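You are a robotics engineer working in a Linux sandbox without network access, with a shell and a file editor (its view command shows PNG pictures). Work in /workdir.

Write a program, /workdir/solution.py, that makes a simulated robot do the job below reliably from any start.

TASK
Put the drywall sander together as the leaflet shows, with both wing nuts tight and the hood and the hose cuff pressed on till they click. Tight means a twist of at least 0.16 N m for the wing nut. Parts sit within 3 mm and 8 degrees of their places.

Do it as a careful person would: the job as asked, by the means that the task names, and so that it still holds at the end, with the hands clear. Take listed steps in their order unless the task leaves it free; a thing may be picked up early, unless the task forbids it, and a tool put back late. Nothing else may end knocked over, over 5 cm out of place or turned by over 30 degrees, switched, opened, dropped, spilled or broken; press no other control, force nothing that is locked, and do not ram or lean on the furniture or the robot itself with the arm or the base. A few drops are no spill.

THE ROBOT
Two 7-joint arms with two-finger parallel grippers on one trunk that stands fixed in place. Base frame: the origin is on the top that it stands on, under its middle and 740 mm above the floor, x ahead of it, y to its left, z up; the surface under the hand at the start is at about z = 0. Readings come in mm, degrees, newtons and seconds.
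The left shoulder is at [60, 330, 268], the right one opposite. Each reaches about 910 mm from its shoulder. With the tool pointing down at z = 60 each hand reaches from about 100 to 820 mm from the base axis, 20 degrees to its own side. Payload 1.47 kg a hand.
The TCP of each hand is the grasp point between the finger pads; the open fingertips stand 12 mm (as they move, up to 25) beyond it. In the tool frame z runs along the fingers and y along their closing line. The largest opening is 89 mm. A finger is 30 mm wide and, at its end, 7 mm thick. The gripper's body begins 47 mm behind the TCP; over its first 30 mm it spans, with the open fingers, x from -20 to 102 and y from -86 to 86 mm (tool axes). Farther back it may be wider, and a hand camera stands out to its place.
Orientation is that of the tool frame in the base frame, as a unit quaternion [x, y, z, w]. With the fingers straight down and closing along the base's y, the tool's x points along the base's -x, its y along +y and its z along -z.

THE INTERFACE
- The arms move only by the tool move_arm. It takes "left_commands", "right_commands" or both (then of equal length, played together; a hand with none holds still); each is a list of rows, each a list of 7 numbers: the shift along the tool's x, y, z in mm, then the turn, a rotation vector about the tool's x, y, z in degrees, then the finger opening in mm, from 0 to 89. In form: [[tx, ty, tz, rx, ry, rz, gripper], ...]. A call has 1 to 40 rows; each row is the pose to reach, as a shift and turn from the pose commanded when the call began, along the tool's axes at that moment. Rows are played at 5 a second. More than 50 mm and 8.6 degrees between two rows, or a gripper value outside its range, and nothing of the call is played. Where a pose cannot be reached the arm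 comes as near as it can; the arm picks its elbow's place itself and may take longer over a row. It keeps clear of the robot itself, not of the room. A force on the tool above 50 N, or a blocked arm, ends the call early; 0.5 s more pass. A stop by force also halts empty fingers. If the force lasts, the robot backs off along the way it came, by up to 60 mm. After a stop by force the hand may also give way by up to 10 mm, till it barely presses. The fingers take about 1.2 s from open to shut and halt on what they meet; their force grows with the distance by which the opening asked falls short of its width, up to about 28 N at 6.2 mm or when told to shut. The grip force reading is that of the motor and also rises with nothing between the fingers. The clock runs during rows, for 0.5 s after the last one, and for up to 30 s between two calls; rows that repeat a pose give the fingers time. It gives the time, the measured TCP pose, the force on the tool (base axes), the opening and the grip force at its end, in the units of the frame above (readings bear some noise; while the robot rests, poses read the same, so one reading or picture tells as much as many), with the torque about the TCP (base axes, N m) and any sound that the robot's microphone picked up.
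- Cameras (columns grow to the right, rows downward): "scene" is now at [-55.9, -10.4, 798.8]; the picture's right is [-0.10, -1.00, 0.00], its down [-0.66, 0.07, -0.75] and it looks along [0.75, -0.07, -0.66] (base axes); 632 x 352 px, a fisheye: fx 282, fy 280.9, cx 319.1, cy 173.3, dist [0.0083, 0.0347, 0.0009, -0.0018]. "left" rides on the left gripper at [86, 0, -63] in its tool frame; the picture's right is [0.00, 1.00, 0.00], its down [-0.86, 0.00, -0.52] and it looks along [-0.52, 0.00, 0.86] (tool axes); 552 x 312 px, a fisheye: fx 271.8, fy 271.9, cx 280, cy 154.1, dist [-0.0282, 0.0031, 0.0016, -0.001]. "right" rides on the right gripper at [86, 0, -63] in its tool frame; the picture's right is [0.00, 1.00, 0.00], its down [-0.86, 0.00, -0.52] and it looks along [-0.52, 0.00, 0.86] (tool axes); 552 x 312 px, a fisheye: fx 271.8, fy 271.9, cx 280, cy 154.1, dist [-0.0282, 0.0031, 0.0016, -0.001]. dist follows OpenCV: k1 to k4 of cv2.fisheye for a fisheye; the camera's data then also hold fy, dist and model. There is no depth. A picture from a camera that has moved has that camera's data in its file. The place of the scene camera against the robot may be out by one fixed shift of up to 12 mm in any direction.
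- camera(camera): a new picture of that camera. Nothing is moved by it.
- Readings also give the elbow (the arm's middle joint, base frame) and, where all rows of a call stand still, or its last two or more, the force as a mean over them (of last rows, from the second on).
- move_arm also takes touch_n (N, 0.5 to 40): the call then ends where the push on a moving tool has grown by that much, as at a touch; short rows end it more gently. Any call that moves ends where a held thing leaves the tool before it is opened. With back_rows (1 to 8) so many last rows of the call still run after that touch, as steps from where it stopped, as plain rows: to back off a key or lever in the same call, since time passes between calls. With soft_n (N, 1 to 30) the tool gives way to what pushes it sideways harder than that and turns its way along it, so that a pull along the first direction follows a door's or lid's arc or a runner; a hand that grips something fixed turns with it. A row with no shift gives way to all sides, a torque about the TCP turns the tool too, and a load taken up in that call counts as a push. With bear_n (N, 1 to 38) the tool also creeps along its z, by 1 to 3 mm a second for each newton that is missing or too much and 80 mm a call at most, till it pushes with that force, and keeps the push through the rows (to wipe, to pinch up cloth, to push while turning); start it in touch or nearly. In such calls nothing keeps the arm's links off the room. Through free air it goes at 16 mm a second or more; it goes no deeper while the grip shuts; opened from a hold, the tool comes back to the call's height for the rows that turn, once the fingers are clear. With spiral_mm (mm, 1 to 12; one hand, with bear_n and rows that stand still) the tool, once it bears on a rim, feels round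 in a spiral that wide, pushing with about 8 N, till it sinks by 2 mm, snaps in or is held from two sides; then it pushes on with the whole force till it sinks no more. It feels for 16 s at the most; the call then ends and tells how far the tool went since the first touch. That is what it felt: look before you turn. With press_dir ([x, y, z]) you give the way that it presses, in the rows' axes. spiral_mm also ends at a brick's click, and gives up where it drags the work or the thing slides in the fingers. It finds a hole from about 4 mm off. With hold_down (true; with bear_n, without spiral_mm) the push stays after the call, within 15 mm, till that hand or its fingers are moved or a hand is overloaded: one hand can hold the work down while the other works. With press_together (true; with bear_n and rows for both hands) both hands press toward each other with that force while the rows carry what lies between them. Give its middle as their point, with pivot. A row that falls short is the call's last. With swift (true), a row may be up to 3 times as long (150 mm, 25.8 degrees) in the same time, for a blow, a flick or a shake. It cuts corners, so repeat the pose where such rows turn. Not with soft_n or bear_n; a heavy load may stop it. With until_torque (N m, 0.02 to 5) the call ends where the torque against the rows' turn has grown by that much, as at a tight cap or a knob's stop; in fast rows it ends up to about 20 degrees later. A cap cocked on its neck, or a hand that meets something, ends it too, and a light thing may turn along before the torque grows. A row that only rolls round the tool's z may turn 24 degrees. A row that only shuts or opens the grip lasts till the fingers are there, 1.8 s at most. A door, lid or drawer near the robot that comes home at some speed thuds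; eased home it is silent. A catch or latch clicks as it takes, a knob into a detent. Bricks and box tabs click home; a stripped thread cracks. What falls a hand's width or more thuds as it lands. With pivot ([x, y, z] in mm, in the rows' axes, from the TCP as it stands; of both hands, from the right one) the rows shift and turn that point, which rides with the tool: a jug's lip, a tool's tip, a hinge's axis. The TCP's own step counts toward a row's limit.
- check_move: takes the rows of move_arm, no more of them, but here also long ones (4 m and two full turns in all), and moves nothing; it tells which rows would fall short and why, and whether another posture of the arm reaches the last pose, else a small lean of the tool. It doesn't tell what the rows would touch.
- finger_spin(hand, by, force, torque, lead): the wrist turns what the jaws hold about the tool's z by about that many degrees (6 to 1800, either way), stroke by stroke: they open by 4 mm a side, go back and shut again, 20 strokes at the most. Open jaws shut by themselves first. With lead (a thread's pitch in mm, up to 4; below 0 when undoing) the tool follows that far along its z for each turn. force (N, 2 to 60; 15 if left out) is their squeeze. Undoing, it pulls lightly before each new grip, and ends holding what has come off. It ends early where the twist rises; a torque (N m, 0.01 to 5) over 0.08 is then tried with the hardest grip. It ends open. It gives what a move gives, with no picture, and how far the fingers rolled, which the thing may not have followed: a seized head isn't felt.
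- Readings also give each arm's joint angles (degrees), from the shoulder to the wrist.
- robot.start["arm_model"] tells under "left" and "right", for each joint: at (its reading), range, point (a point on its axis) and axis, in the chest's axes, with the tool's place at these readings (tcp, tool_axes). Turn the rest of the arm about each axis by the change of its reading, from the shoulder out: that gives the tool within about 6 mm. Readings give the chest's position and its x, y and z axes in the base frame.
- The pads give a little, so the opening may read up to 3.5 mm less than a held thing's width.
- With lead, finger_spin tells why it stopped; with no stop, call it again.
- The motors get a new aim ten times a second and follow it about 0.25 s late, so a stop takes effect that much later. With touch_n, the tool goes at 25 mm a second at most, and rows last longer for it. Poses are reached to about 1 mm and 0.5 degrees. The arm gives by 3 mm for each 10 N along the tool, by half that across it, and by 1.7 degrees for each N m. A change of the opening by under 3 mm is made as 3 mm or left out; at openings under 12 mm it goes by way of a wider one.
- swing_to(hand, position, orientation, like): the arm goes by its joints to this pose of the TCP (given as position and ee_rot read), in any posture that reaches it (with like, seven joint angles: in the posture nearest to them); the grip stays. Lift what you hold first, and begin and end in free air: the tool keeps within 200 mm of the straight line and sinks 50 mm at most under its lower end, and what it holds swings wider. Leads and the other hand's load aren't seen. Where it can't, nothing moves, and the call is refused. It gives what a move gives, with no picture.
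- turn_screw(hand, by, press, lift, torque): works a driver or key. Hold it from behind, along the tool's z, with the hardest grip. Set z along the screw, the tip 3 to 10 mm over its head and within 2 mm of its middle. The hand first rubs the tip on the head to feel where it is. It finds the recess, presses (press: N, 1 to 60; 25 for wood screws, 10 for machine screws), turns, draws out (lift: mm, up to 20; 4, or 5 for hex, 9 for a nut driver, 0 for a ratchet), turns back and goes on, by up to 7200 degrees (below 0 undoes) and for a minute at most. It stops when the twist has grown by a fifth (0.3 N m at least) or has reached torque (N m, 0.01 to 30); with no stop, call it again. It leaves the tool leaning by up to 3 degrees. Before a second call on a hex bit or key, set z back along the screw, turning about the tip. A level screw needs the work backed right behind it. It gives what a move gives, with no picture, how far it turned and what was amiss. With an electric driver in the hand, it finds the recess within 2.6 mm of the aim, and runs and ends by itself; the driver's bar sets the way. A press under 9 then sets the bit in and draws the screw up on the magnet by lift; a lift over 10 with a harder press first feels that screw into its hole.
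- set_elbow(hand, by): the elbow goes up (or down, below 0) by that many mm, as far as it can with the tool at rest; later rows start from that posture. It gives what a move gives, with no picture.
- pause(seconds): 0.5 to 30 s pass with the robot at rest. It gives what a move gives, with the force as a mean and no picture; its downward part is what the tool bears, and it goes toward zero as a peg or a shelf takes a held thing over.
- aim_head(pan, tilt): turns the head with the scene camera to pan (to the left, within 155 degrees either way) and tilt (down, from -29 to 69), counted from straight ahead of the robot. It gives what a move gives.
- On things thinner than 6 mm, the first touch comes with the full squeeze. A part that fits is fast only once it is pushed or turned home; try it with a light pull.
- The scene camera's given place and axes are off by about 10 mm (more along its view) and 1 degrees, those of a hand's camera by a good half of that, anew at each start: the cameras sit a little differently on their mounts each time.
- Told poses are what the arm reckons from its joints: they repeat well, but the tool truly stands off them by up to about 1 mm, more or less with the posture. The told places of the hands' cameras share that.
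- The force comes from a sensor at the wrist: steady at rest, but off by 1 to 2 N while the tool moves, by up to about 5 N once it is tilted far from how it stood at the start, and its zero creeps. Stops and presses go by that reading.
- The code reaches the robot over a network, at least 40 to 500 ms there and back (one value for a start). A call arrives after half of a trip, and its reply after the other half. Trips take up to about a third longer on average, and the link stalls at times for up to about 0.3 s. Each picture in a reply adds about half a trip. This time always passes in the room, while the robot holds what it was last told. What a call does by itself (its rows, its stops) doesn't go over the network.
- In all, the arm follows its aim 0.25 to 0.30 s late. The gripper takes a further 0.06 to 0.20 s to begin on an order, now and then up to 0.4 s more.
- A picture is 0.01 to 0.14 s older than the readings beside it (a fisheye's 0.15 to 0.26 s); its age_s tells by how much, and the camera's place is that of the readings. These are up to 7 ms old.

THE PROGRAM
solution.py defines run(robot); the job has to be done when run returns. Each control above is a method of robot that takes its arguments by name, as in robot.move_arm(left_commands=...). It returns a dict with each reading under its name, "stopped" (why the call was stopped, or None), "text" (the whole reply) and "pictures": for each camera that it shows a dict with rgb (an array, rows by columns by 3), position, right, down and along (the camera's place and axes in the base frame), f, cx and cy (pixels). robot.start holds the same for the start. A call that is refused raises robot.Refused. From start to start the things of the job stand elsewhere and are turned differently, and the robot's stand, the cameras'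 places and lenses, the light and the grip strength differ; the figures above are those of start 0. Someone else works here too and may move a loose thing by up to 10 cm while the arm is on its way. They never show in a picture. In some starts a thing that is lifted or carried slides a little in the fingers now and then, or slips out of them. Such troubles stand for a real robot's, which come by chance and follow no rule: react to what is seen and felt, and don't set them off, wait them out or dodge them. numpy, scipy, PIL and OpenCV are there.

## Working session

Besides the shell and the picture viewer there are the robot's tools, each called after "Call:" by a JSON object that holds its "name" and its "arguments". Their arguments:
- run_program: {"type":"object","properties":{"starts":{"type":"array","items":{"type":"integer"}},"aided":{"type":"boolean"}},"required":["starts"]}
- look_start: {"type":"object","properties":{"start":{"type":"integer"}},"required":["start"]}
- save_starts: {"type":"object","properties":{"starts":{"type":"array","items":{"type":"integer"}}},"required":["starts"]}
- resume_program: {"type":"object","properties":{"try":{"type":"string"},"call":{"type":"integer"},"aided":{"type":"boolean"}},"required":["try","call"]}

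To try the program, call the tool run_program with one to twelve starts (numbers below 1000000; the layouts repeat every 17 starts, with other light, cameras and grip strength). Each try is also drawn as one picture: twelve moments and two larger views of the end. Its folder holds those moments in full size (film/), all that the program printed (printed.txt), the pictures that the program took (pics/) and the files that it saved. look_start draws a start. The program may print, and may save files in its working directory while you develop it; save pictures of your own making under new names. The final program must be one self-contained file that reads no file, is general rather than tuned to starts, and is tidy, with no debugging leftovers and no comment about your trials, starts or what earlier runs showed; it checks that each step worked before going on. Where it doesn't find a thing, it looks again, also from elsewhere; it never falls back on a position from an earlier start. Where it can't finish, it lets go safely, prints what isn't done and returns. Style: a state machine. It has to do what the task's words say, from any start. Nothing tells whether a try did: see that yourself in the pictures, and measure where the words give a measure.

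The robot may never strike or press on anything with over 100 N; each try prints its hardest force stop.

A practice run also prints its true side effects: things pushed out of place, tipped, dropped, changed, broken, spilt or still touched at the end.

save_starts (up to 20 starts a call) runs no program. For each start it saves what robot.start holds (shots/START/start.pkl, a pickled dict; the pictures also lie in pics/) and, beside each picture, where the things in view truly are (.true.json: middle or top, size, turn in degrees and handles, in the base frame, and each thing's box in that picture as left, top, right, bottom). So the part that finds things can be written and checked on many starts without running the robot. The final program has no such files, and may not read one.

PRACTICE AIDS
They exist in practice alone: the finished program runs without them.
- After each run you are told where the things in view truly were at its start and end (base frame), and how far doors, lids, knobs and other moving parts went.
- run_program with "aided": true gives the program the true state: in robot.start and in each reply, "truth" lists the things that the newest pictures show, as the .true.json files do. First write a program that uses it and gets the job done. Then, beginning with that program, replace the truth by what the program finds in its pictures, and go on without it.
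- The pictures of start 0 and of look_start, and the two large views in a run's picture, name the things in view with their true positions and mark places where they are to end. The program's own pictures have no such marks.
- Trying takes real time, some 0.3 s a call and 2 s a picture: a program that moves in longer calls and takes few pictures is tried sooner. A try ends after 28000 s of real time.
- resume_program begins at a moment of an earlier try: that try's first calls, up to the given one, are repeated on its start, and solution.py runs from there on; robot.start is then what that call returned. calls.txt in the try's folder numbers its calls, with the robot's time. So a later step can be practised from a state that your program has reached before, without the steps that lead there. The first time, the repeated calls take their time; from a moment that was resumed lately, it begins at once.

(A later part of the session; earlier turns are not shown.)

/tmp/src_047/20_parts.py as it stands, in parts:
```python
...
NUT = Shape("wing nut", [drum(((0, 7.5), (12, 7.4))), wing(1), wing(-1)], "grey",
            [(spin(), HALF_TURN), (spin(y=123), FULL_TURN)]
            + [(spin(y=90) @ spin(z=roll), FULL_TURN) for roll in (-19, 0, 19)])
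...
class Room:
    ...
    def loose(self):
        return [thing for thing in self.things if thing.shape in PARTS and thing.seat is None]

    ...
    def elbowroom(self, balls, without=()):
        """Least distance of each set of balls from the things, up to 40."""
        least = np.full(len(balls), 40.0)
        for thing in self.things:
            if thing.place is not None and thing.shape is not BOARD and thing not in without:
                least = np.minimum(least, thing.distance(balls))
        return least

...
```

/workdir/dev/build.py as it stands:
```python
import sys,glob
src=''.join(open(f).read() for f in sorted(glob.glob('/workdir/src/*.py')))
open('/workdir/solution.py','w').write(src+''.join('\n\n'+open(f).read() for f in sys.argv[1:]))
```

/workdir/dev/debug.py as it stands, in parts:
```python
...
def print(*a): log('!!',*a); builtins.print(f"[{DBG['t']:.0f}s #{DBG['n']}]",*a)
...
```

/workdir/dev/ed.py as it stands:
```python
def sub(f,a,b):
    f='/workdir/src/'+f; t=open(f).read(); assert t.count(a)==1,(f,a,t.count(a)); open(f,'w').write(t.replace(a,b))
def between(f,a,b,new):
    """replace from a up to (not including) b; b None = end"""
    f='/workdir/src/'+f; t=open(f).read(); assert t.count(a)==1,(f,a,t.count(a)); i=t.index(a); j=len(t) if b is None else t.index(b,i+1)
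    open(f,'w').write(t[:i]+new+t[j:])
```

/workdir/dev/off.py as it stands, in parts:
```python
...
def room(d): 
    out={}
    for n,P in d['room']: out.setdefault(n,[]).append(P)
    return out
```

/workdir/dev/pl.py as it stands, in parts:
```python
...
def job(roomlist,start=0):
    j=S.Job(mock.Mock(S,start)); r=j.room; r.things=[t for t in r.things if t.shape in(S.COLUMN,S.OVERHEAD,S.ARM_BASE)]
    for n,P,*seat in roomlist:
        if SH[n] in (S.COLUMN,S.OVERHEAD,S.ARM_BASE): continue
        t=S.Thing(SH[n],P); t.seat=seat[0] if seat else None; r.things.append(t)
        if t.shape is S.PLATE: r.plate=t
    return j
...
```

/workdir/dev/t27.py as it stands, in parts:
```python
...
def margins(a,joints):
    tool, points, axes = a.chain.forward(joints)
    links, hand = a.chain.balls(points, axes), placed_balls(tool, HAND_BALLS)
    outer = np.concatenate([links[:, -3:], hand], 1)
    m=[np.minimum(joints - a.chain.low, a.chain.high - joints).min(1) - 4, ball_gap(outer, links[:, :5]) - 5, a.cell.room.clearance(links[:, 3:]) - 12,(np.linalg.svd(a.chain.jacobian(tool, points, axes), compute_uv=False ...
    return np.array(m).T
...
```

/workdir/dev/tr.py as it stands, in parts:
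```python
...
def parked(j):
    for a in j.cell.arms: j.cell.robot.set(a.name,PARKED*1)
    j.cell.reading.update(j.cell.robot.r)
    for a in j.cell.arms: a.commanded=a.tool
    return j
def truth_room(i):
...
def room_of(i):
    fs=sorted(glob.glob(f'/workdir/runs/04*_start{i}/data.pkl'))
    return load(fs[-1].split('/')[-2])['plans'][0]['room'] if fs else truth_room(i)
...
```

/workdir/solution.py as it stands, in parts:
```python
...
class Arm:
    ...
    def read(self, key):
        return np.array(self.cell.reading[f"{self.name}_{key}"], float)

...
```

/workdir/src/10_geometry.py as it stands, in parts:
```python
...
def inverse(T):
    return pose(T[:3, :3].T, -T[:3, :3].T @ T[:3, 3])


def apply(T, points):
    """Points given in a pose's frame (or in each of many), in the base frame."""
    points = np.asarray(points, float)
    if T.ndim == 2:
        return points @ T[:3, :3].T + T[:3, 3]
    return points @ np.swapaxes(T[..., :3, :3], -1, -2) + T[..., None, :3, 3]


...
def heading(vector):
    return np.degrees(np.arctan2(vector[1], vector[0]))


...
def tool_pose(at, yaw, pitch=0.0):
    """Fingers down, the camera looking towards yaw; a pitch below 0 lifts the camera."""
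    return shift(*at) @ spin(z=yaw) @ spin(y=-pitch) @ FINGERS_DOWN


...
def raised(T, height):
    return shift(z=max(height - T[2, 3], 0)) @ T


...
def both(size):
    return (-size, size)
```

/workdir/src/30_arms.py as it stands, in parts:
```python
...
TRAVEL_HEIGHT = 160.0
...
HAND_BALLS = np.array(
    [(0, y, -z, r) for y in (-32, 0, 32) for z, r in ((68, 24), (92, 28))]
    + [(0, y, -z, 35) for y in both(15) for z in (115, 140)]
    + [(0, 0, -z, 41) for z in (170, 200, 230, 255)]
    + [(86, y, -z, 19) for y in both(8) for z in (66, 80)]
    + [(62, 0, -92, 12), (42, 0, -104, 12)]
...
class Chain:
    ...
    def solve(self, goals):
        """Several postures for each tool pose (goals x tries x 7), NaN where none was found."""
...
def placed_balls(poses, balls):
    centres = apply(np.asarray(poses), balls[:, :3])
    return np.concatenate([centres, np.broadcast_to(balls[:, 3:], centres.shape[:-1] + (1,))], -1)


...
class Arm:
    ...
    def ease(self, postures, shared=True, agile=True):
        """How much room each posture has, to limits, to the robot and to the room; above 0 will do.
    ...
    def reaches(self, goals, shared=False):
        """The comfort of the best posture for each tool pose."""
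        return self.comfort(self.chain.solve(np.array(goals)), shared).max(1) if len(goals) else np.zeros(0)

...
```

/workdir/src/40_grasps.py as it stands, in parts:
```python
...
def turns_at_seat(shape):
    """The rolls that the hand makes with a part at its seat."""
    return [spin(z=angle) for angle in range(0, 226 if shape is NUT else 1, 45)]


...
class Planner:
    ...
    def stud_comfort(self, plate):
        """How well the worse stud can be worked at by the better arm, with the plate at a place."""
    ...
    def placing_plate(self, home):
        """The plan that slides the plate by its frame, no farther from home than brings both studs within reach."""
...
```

```bash
cd /workdir/dev; export OMP_NUM_THREADS=1; cat > t31.py <<'E'
from t27 import *
j=parked(job(room_of(7))); P=j.planner; pl=j.room.plate.place
for x in both(120):
  for A in j.cell.arms:
    for z in (50,110,160):
      T=np.array([tool_pose(apply(pl,(x,0,z)),yaw) for yaw in range(0,360,45)]); print(T[0,:3,3],A.name,A.reaches(T).round(2).tolist(), j.room.elbowroom(placed_balls(T,HAND_BALLS),j.room.loose()).round())
    q=A.chain.solve(T[:1])[0]; q=q[~np.isnan(q[:,0])]
    if len(q): k=A.ease(q,False).argmax(); print('   ',q[k],margins(A,q[k:k+1]))
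E
python3 t31.py; grep -h "plan . seats\|^.*FIT" ../runs/047_start7/log.txt | head -20; grep "lower" ../runs/047_start7/log.txt | awk 'NR%4==0' | head
```

```text
[ 224.7 -224.6   49.9] left [1.0, 1.0, 1.0, 1.0, 1.0, 1.0, 0.0, 0.84] [40. 40. 40. 40. 40. 40. 40. 40.]
[ 224.6 -224.7  109.9] left [1.0, 0.11, 1.0, 0.85, 0.92, 0.66, 0.0, 0.71] [40. 40. 40. 40. 40. 40. 40. 40.]
[ 224.5 -224.7  159.9] left [0.62, 0.0, 0.12, 0.44, 0.7, 0.43, 0.0, 0.37] [40. 40. 40. 40. 40. 40. 40. 40.]
    [ 30.3  36.5  55.   94.7 -32.2  66.  -86.3] [[ 72.7 225.4  28.   46.9  15.4]]
[ 224.7 -224.6   49.9] right [0.0, 0.0, 0.0, 0.0, 0.0, 0.0, 0.0, 0.0] [40. 40. 40. 40. 40. 40. 40. 40.]
[ 224.6 -224.7  109.9] right [0.0, 0.0, 0.0, 0.0, 0.0, 0.0, 0.0, 0.0] [40. 40. 40. 40. 40. 40. 40. 40.]
[ 224.5 -224.7  159.9] right [0.22, 0.0, 0.24, 0.24, 0.24, 0.24, 0.24, 0.24] [40. 40. 40. 40. 40. 40. 40. 40.]
    [  64.3  -67.5  -30.4  170.   -28.8   76.2 -120.9] [[  7.    6.3  28.   41.9 423. ]]
[219.4  15.3  50.1] left [0.96, 0.96, 0.96, 0.96, 0.96, 0.96, 0.27, 0.0] [40. 40. 40. 40. 40. 40. 40. 40.]
[219.3  15.3 110.1] left [1.0, 1.0, 1.0, 1.0, 1.0, 1.0, 0.75, 0.52] [40. 40. 40. 40. 40. 40. 40. 40.]
[219.2  15.2 160.1] left [1.0, 1.0, 1.0, 1.0, 1.0, 1.0, 0.77, 0.61] [40. 40. 40. 40. 40. 40. 40. 40.]
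    [  63.2  -17.4    0.   146.7    0.    50.8 -116.8] [[ 30.3 135.7  28.   82.2 227.2]]
[219.4  15.3  50.1] right [1.0, 0.13, 0.29, 1.0, 1.0, 1.0, 1.0, 1.0] [40. 40. 40. 40. 40. 40. 40. 40.]
[219.3  15.3 110.1] right [1.0, 0.43, 0.56, 1.0, 1.0, 1.0, 1.0, 1.0] [40. 40. 40. 40. 40. 40. 40. 40.]
[219.2  15.2 160.1] right [1.0, 0.57, 0.7, 1.0, 1.0, 1.0, 1.0, 1.0] [40. 40. 40. 40. 40. 40. 40. 40.]
    [  65.3  -11.9    0.   141.6    0.    50.3 -114.7] [[ 35.4 153.   28.   84.5 199.8]]
[167s c21 #102] plan r seats 2 w 26/42 lean 0 tool [ 0.   0.  27.4] room 2.5 0s
[194s c21 #119] FIT
[280s c26 #169] plan l seats 2 w 26/42 lean 0 tool [ 0.   0.  27.4] room 2.5 0s
[302s c27 #181] plan l seats 2 w 26/42 lean 0 tool [ 0.   0.  27.4] room 2.5 0s
[321s c28 #194] FIT
[477s c52 #274] plan r seats 4 w 3/19 lean 0 tool [ 0.  0. 39.] room 2.5 1s
[503s c53 #288] FIT
[888s c97 #478] plan l seats 11 w 3/19 lean 0 tool [ 0.  0. 39.] room 2.5 1s
[914s c99 #491] plan l seats 11 w 3/19 lean 0 tool [ 0.  0. 39.] room 2.5 1s
[933s c100 #505] plan l seats 11 w 3/19 lean 0 tool [ 0.  0. 39.] room 2.5 1s
[941s c102 #512] plan l seats 11 w 3/19 lean 0 tool [ 0.  0. 39.] room 2.5 1s
[1078s c120 #604] plan l seats 11 w 3/19 lean 0 tool [ 0.  0. 39.] room 2.5 1s
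[1104s c121 #616] plan l seats 11 w 3/19 lean 0 tool [ 0.  0. 39.] room 2.5 1s
[1126s c122 #632] FIT
[1388s c135 #750] plan l seats 2 w 8/24 lean 0 tool [ 0.   0.  33.8] room 2.5 0s
[1412s c136 #767] FIT
[1429s c136 #777] plan l seats 2 w 28/44 lean 0 tool [-5.   0.  82.8] room 2.5 0s
[1437s c137 #784] plan l seats 2 w 28/44 lean 0 tool [-5.   0.  82.8] room 2.5 0s
[1464s c137 #802] FIT
[1493s c138 #816] plan r seats 13 w 43/59 lean 0 tool [ 0.   0.  28.6] room 2.5 0s
[212s c21 #129]     lower [219.1  14.2  61.2] touch exp z 61.2 F 7 w 26.0
[229s c22 #139]     lower [220.5  15.9  43.2] touch exp z 41.2 F 7 w 26.0
[340s c28 #204]     lower [ 224.5 -225.    61.9] touch exp z 62.9 F 7 w 26.0
[359s c28 #216]     lower [ 224.8 -222.5   57.6] - exp z 62.9 F 7 w 26.0
[515s c53 #292]     lower [217.9   9.7  75.5] touch exp z 73.0 F 14 w 3.6
[876s c95 #468]     lower [ 349.5 -150.5   27. ] touch exp z 26.8 F 4 w 14.8
[1145s c123 #640]     lower [ 226.9 -226.    69. ] touch exp z 63.3 F 14 w 3.6
[1426s c136 #775]     lower [ 224.4 -105.7   54.3] touch exp z 56.6 F 4 w 8.0
[1546s c140 #846]     lower [225.3 -45.3 118.2] touch exp z 117.0 F 6 w 42.8
[1614s c142 #887]     lower [221.4 -48.3 143. ] - exp z 149.4 F 8 w 34.9
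```

```bash
cd /workdir/dev; cat > e51.py <<'E'
from ed import *
between('40_grasps.py','        hovers = [raised(tool, TRAVEL_HEIGHT) for tool in tools]\n','\n    def placing_plate','''        comfort = np.array([arm.reaches(tools) * body for arm in self.arms]).reshape(2, 2, 8)
        hovering = np.array([arm.reaches([raised(tool, TRAVEL_HEIGHT) for tool in tools]) for arm in self.arms])
        strokes = np.min([np.roll(comfort, turn, -1) for turn in range(len(turns_at_seat(NUT)))], 0)
        return np.minimum(strokes, 2 * hovering.reshape(2, 2, 8)).max((0, 2)).min()
''')
E
python3 e51.py; cd ..; python3 dev/build.py; cd dev; export OMP_NUM_THREADS=1; cat > t32.py <<'E'
from tr import *
for i in range(17):
    j=parked(job(truth_room(i))); P=j.planner; c=P.stud_comfort(j.room.plate.place); t=time.process_time(); m=P.placing_plate(j.room.plate.place); s=f'{i} comfort {c:.2f}'
    if m: d=inverse(j.room.plate.place)@m.places[0]; s+=f' move {m.grasp.arm.name} {(m.places[0]-j.room.plate.place)[:2,3]} {heading(d[:3,0]):.0f} -> {P.stud_comfort(m.places[0]):.2f} ({time.process_time()-t:.0f}s)'
    print(s,flush=True)
E
python3 t32.py; cd ..; for f in runs/04[1-7]*/log.txt; do awk -v f=$f '/PICK$/{p=m} /\] measured/{m=$0} /slipped|left the tool/&&!/STOP/{s=$0; w=1} w&&/SEEK/{sub(/.*SEEK/,""); split(p,a,"yaw"); sub(/.*measured/,"",a[1]); print substr(f,6,12), a[1], substr(s,index(s,"!!")+3,9), substr($0,1,75); w=0}' $f; done
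```

```text
0 comfort 1.00
1 comfort 1.00
2 comfort 0.85
3 comfort 0.57
4 comfort 0.76
5 comfort 0.66
6 comfort 1.00
7 comfort 0.93
8 comfort 0.11 move right [ 0. 39.] -20 -> 0.54 (17s)
9 comfort 1.00
10 comfort 1.00
11 comfort 1.00
12 comfort 1.00
13 comfort 0.00 move right [ 26. -26.] -10 -> 0.78 (8s)
14 comfort 1.00
15 comfort 0.00 move right [ 13. -13.] 10 -> 1.00 (4s)
16 comfort 0.44
041_start0/l  l wing nut [ 269.  -168.2   13.6]  restage:   [ 292.1 -157.7  159.7] ['wing nut [ 284.6 -190.4   13.6] yaw 126.2 tilt 91
041_start10/  l wing nut [ 238.  -106.2   16.5]  fit: the   [269.  -22.7 160.4] ['wing nut [283.1 -44.7  13.6] yaw -22.8 tilt 92 err [
041_start10/  r wing nut [291.2 -62.5  16.5]  recover:   [301.3 -63.  160.4] ['wing nut ?']
041_start9/l  r hose cuff [ 325.2 -292.2   36.1]  pick: the  [ 324.9 -292.   160. ] ['hose cuff [ 326.  -290.3   35.9] yaw 0.2 tilt 0 e
044_start10/  r wing nut [ 177.5 -203.8    8.8]  restage:   [ 174.7 -200.3  160.4] ['wing nut [ 175.1 -171.2    7.5] yaw 51.0 tilt 90 
044_start7/l  r wing nut [ 301.  -453.5   13.5]  pick: the  [ 304.4 -453.8  160.3] ['wing nut [ 296.1 -453.8   13.6] yaw -11.6 tilt 90
045_start16/  l wing nut [ 159.2 -142.6   13.5]  pick: the  [ 165.2 -142.2  160.3] ['wing nut [ 155.3 -144.2   13.6] yaw 177.3 tilt 93
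045_start16/  l wing nut [ 192.2 -142.6   13.5]  pick: the  [ 201.4 -141.5  160. ] ['wing nut [30.4 81.5  7.6] yaw 135.8 tilt 91 err [
045_start4/l  l wing nut [332.9 -80.3  13.5]  restage:   [ 365.4 -134.   128.3] ['wing nut [ 363.3 -202.4   16.5] yaw 68.6 tilt 0 e
045_start6/l  r clamp bar [ 357.5 -477.2   11.1]  fit: the   [ 218.  -148.3  160.5] ['clamp bar [ 232.4 -209.9    5. ] yaw 95.9 tilt 0 
045_start6/l  r clamp bar [ 231.7 -206.    15.2]  pick: the  [ 210.2 -213.7  159.6] ['clamp bar [ 230.  -202.8    5. ] yaw 99.2 tilt 0 
045_start6/l  r wing nut [ 341.  -426.5   13.5]  restage:   [ 339.5 -423.4  160.6] ['wing nut [ 368.8 -413.    13.6] yaw 171.9 tilt 90
046_start3/l  l wing nut [ 180.  -127.9   16.5]  fit: the   [215.6 -24.9 160.1] ['wing nut [209.2 -38.9  16. ] yaw 115.3 tilt 64 err [
046_start7/l  l wing nut [ 300.9 -319.2   16.5]  pick: the  [ 301.1 -318.6  160.5] ['hose cuff [ 210.5 -482.4   36. ] yaw -0.3 tilt 0 
046_start7/l  r wing nut [ 314.3 -375.4   13.5]  restage:   [ 345.6 -418.7  160.1] ['wing nut [ 355.8 -338.9   22.3] yaw 0.4 tilt 8 er
047_start13/  l hose cuff [ 263.3 -162.4   36.1]  fit: the   [ 264.3 -160.5  160.5] ['hose cuff [ 262.2 -160.9   36. ] yaw -5.5 tilt 0 
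047_start13/  r hose cuff [ 263.9 -160.5   36. ]  fit: the   [ 266.  -151.8  160.4] ['hose cuff [ 198.2 -193.9   25.8] yaw 25.9 tilt 94
047_start18/  l wing nut [ 272.5 -199.3   13.4]  restage:   [ 352.4 -205.   159.4] ['wing nut [ 383.1 -176.2   13.6] yaw -57.2 tilt 90
047_start18/  l wing nut [ 204.3 -276.4   13.5]  pick: the  [ 213.9 -276.   160.1] ['wing nut [ 170.9 -270.5   10.5] yaw 95.6 tilt 0 e
047_start18/  r wing nut [ 384.  -174.3   13.4]  restage:   [ 384.4 -128.7  159.4] ['wing nut [ 325.8 -249.7   16.5] yaw 152.2 tilt 0 
047_start19/  l wing nut [ 177.3 -320.2    7.5]  restage:   [300.8 -51.2 155.5] ['wing nut [254.9 -46.9   7.5] yaw -19.8 tilt 91 err [
047_start24/  r wing nut [ 194.5 -422.3   13.5]  restage:   [ 347.4 -182.3  122.8] ['wing nut [ 319.3 -109.    10.9] yaw 103.7 tilt 6 
047_start30/  r wing nut [151.4 123.2  10.5]  pick: the  [151.9 122.9 160.2] ['wing nut [151.7 123.1  10.6] yaw 159.9 tilt 0 err [ 
047_start30/  r wing nut [152.7 122.6  10.5]  pick: the  [152.2 122.5  89.9] ['wing nut [153.7 121.8  15.5] yaw 159.1 tilt 1 err [ 
047_start32/  l wing nut [ 153.7 -198.6    7.7]  restage:   [ 267.3 -140.3  124.2] ['wing nut [ 278.4 -151.8   16.6] yaw -5.2 tilt 0 e
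047_start7/l  l wing nut [ 350.3 -151.4   10.5]  pick: the  [ 350.2 -151.1  160. ] ['wing nut [ 351.3 -150.9   14.6] yaw 159.0 tilt 2 
```

```bash
cd /workdir && ls && ls src dev && wc -l src/* && python3 dev/build.py dev/debug.py && python3 -c "import ast;ast.parse(open('solution.py').read())" && wc solution.py
```

```text
__pycache__
dev
log.txt
pics
runs
shots
solution.py
src
start0
dev:
a.py
b.py
build.py
cal0.py
cal_r.npy
collect.py
debug.py
ds.py
e1.py
e46.py
e46b.py
e47.py
e47b.py
e48.py
e49.py
e50.py
e51.py
ed.py
hand.py
hard.py
hard2.py
hard3.py
keep.py
keep2.py
keep3.py
keep4.py
keep5.py
kin0.py
lib0.py
mock.py
nuts.py
off.py
pl.py
pp.py
r1.py
r2.py
rolls.py
s0.py
s1.py
s2.py
s3.py
s4.py
s5.py
s6.py
show.py
t1.py
t10.py
t11.py
t12.py
t13.py
t14.py
t2.py
t20.py
t21.py
t22.py
t23.py
t24.py
t25.py
t26.py
t27.py
t28.py
t29.py
t3.py
t30.py
t31.py
t32.py
t4.py
t5.py
t6.py
t7.py
t8.py
t9.py
top.py
top2.py
tr.py
v1.py
v2.py
v3.py
v4.py
vis.py
x1.py
x2.py
x3.py
x4.py
x5.py
x6.py
x7.py
x8.py
x9.py
x_keep.py
x_nut.py
xlib.py
y1.py
y2.py

src:
10_geometry.py
20_parts.py
25_vision.py
30_arms.py
40_grasps.py
50_eyes.py
60_hands.py
70_job.py
   186 src/10_geometry.py
   158 src/20_parts.py
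   464 src/25_vision.py
   481 src/30_arms.py
   493 src/40_grasps.py
   205 src/50_eyes.py
   285 src/60_hands.py
   221 src/70_job.py
  2493 total
  2637  14908 131542 solution.py
```

```bash
cd /workdir && cat dev/debug.py && cat dev/build.py
```

```text
import pickle,time,traceback,builtins
np.set_printoptions(precision=1,suppress=True,linewidth=200)
NAMES={'sander plate':PLATE,'clamp bar':BAR,'wing nut':NUT,'dust grid':GRID,'sander hood':HOOD,'suction ring':RING,'hose cuff':CUFF,'sander hood board':BOARD,'sander parts board':BOARD}
DBG=dict(pics=[],truth=[],state='',t=0,n=0,swings=0,plans=[],sum=[])
MAXSB=8
LOG=open('log.txt','w')
def log(*a): builtins.print(f"[{DBG['t']:.0f}s c{time.process_time():.0f} #{DBG['n']}]",*a,file=LOG,flush=True)
def print(*a): log('!!',*a); builtins.print(f"[{DBG['t']:.0f}s #{DBG['n']}]",*a)
class Spy:
    def __init__(s,r): s.r=r; s.Refused=r.Refused; s.start=r.start
    def __getattr__(s,n):
        f=getattr(s.r,n)
        def g(**k):
            try: o=f(**k)
            except s.Refused as e: log('   REFUSED',n,e,np.round(k.get('like',[]))); raise
            DBG['n']+=1; DBG['t']=o.get('time_s',DBG['t'])
            if n=='check_move' and 'fall short' in o['text']: log('   check:',o['text'][o['text'].find('('):][:150])
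            if n=='move_arm' and DBG['state'][:4] in('MAKE','PLAC') and 'touch_n' in k:
                h=[x for x in k if x.endswith('commands')][0][:-9]; log('      ',np.array(o[h+'_position']),np.array(o[h+'_contact_force']),o['stopped'])
            if n=='swing_to': DBG['swings']+=1
            if o.get('truth'): DBG['truth']=o['truth']
            if o.get('stopped') and 'as much as was asked' not in o['stopped'] and 'amount asked' not in o['stopped']: print('   STOP',o['stopped'][:120])
            for l in o['text'].splitlines():
                if l.startswith('heard'): log('   SOUND',l); DBG['sum'].append(l[7:])
            return o
        return g
def hook(cls,name):
    def deco(f):
        old=getattr(cls,name); setattr(cls,name,lambda s,*a,**k:f(old,s,*a,**k))
    return deco
def roomdump(r): return [(t.shape.name,t.place,t.seat) for t in r.things]
@hook(Arm,'picture')
def _(old,a):
    p=old(a); ok,j=cv2.imencode('.png',p.data['rgb'])
    DBG['pics'].append(dict(p.data,rgb=j,tool=p.tool,width=p.opening,arm=a.name,mount=a.mount,truth=DBG['truth'],state=DBG['state'],time=DBG['t'],n=DBG['n'],room=roomdump(a.cell.room))); return p
@hook(Arm,'finish')
def _(old,a,path,rest=0):
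    pred=a.chain.follow(a.joints[None],path)[-1,0]; old(a,path,rest)
    if not np.abs(pred-a.joints).max()<15: log('   posture off',pred,a.joints)
@hook(Arm,'travel')
def _(old,a,goal,then=(),rest=0):
    try: return old(a,goal,then,rest)
    except Blocked as e: log('   blocked:',e,a.joints,goal[:3,3],tool_angles(goal)[0],round(tool_angles(goal)[1])); raise
def true_of(th):
    ts=[t for t in DBG['truth'] if NAMES.get(t['name']) is th.shape and 'centre' in t]
    if not ts or th.place is None: return ''
    t=min(ts,key=lambda t:np.linalg.norm(t['centre']-th.middle))
    return f"err {th.middle-t['centre']} true yaw {t['yaw']} tilt {t['tilt']}"
def desc(th): return f"{th.shape.name} "+('?' if th.place is None else f"{th.middle} yaw {heading(th.place[:3,0]):.1f} tilt {angle_between(th.place[:3,2],UP):.0f} {true_of(th)}")
_ref=refine
def refine(*a,**k):
    r=_ref(*a,**k); DBG['ref']=r; return r
_loc=locate
def locate(*a,**k):
    r=_loc(*a,**k); DBG['match']=round(float(r.match),2); return r
@hook(Eyes,'measure')
def _(old,s,arm,part): old(s,arm,part); log('measured',arm.name[0],desc(part),'match',DBG['match'])
@hook(Eyes,'confirm')
def _(old,s,arm,part):
    try: old(s,arm,part)
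    finally: r=DBG['ref']; log('  confirm %.2f'%r.match,apply(r.place,part.shape.middle)-part.middle)
@hook(Eyes,'measure_plate')
def _(old,s,arm): r=old(s,arm); log('plate',arm.name[0],desc(s.plate),'match %.2f'%DBG['ref'].match); return r
@hook(Eyes,'seek')
def _(old,s,arm,near):
    miss=[p for p in s.room.loose() if p.place is None]; old(s,arm,near); log('SEEK',near,[desc(p) for p in miss])
@hook(Eyes,'calibrate')
def _(old,s,arm,pics,sc): old(s,arm,pics,sc); log('mount',arm.name,arm.mount[:3,3],turn_vector(arm.mount).round(2).tolist(),len(pics))
@hook(Eyes,'survey')
def _(old,s,**k): old(s,**k); log('surveyed; missing',[t.shape.name for t in s.room.things if t.place is None],'boards',len(s.room.all(BOARD)))
@hook(Planner,'plan')
def _(old,s,part,fav,blocked=None):
    DBG['plans'].append(dict(room=roomdump(s.room),part=s.room.things.index(part),fav=fav.name,n=DBG['n'],joints=[a.joints for a in s.arms]))
    t=time.process_time(); p=old(s,part,fav,blocked)
    if not p: log('plan none',part.shape.name,'%.0fs'%(time.process_time()-t))
    else: g=p.grasp; T=part.place@g.tool; log('plan',g.arm.name[0],'seats' if p.seats else 'places',len(p.seats or p.places),f'w {g.width:.0f}/{g.opening:.0f} lean {lean_angles(-T[:3,2]):.0f} tool',g.tool[:3,3],*([p.places[0][:3,3],'tilt %.0f'%lean_angles(p.places[0][:3,2])] if p.places else []),'room',s.least_room,'%.0fs'%(time.process_time()-t))
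    return p
@hook(Hand,'take')
def _(old,s,part,g):
    try: old(s,part,g)
    finally: log('  take width',s.arm.width)
@hook(Hand,'lower')
def _(old,s,goal,force,doubt=3.0):
    r=old(s,goal,force,doubt); log('    lower',s.arm.tool[:3,3],'touch' if r else '-','exp z %.1f'%goal[2,3],'F',force,'w',s.arm.width); DBG['low']=DBG.get('low',0)+1; return r
@hook(Arm,'feel')
def _(old,s,goal,force,slow=12.0):
    r=old(s,goal,force,slow)
    if not s.load: log('    feel',s.tool[:3,3],'touch' if r else '-','goal',goal[:3,3],'F',s.read('contact_force'))
    return r
@hook(Arm,'grip')
def _(old,s,o):
    z=s.tool[2,3]; r=old(s,o)
    if DBG['state'][:4] in('PICK','PLAC') and o<89: log('    grip %.0f -> %.1f'%(o,r),'z %.1f %.1f'%(z,s.tool[2,3]),'F',s.read('contact_force'))
    return r
@hook(Hand,'find_ledge')
def _(old,s,e,fit): r=old(s,e,fit); log('  ledge %+.1f'%(r[2,3]-e[2,3])); DBG['ledge']=r[2,3]; DBG['low']=0; return r
@hook(Hand,'insert')
def _(old,s,seats): r=old(s,seats); log('  inserted, depth %.1f'%(DBG['ledge']-s.arm.tool[2,3])); DBG['sum'].append(f"{s.arm.load.part.shape.name.split()[-1]}:{DBG['low']-1}"); return r
@hook(Hand,'weigh')
def _(old,s,T):
    r=old(s,T)
    if s.arm.load.part.shape is NUT: log('    weigh %.1f'%r)
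    return r
@hook(Hand,'slide')
def _(old,s,part,m): old(s,part,m); log('  slid',part.shape.name,m.slide); DBG['sum'].append('slid-'+part.shape.name[-3:])
@hook(Hand,'slide_plate')
def _(old,s,m):
    log('  sliding plate',desc(s.room.plate),'to',m.places[0][:3,3],heading(m.places[0][:3,0]),m.grasp.arm.name); DBG['sum'].append('slid-plate')
    try: old(s,m)
    finally: log('  slid plate',desc(s.room.plate))
@hook(Hand,'catch_wings')
def _(old,s):
    r=old(s)
    if r: log('    wings risen',r)
    return r
@hook(Hand,'twist')
def _(old,s): r=old(s); DBG.setdefault('tw',[]).append(round(float(r),2)); return r
@hook(Hand,'screw_down')
def _(old,s):
    try: r=old(s); log('  screwed %.2f'%r); DBG['sum'].append('T%.2f/%.1f'%(DBG['tw'][-1],r)); return r
    finally: log('  twists',DBG.pop('tw',0))
@hook(Hand,'press_on')
def _(old,s,part,place): r=old(s,part,place); log('  pressed',r,'stood %.1f over'%(place[2,3]-part.place[2,3])); return r
for st in State:
    @hook(Job,st.name.lower())
    def _(old,s,st=st):
        if time.process_time()>1500 and st is not State.FINISH: print('CPU LIMIT'); return State.FINISH
        DBG['state']=st.name+' '+(s.part.shape.name if s.part else '')
        if st in(State.PICK,State.FIT,State.SCREW,State.PRESS,State.RESTAGE,State.MAKE_ROOM,State.RECOVER): log(st.name)
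        return old(s)
@hook(Job,'after_setback')
def _(old,s,state,trouble):
    if not isinstance(trouble,Setback): log(traceback.format_exc()); print('BUG',repr(trouble))
    DBG['sb']=DBG.get('sb',0)+1
    r=old(s,state,trouble)
    return State.FINISH if r and DBG['sb']>=MAXSB else r
def run(robot):
    j=Job(Spy(robot)); c=j.cell
    try: j.run()
    finally:
        pickle.dump(dict(pics=DBG['pics'],plans=DBG['plans'],room=roomdump(c.room),mounts={a.name:a.mount for a in c.arms},start={k:v for k,v in robot.start.items() if k!='pictures'}),open('data.pkl','wb'))
        print('cpu %.0f'%time.process_time(),'swings',DBG['swings'],*DBG['sum'])
import sys,glob
src=''.join(open(f).read() for f in sorted(glob.glob('/workdir/src/*.py')))
open('/workdir/solution.py','w').write(src+''.join('\n\n'+open(f).read() for f in sys.argv[1:]))
```

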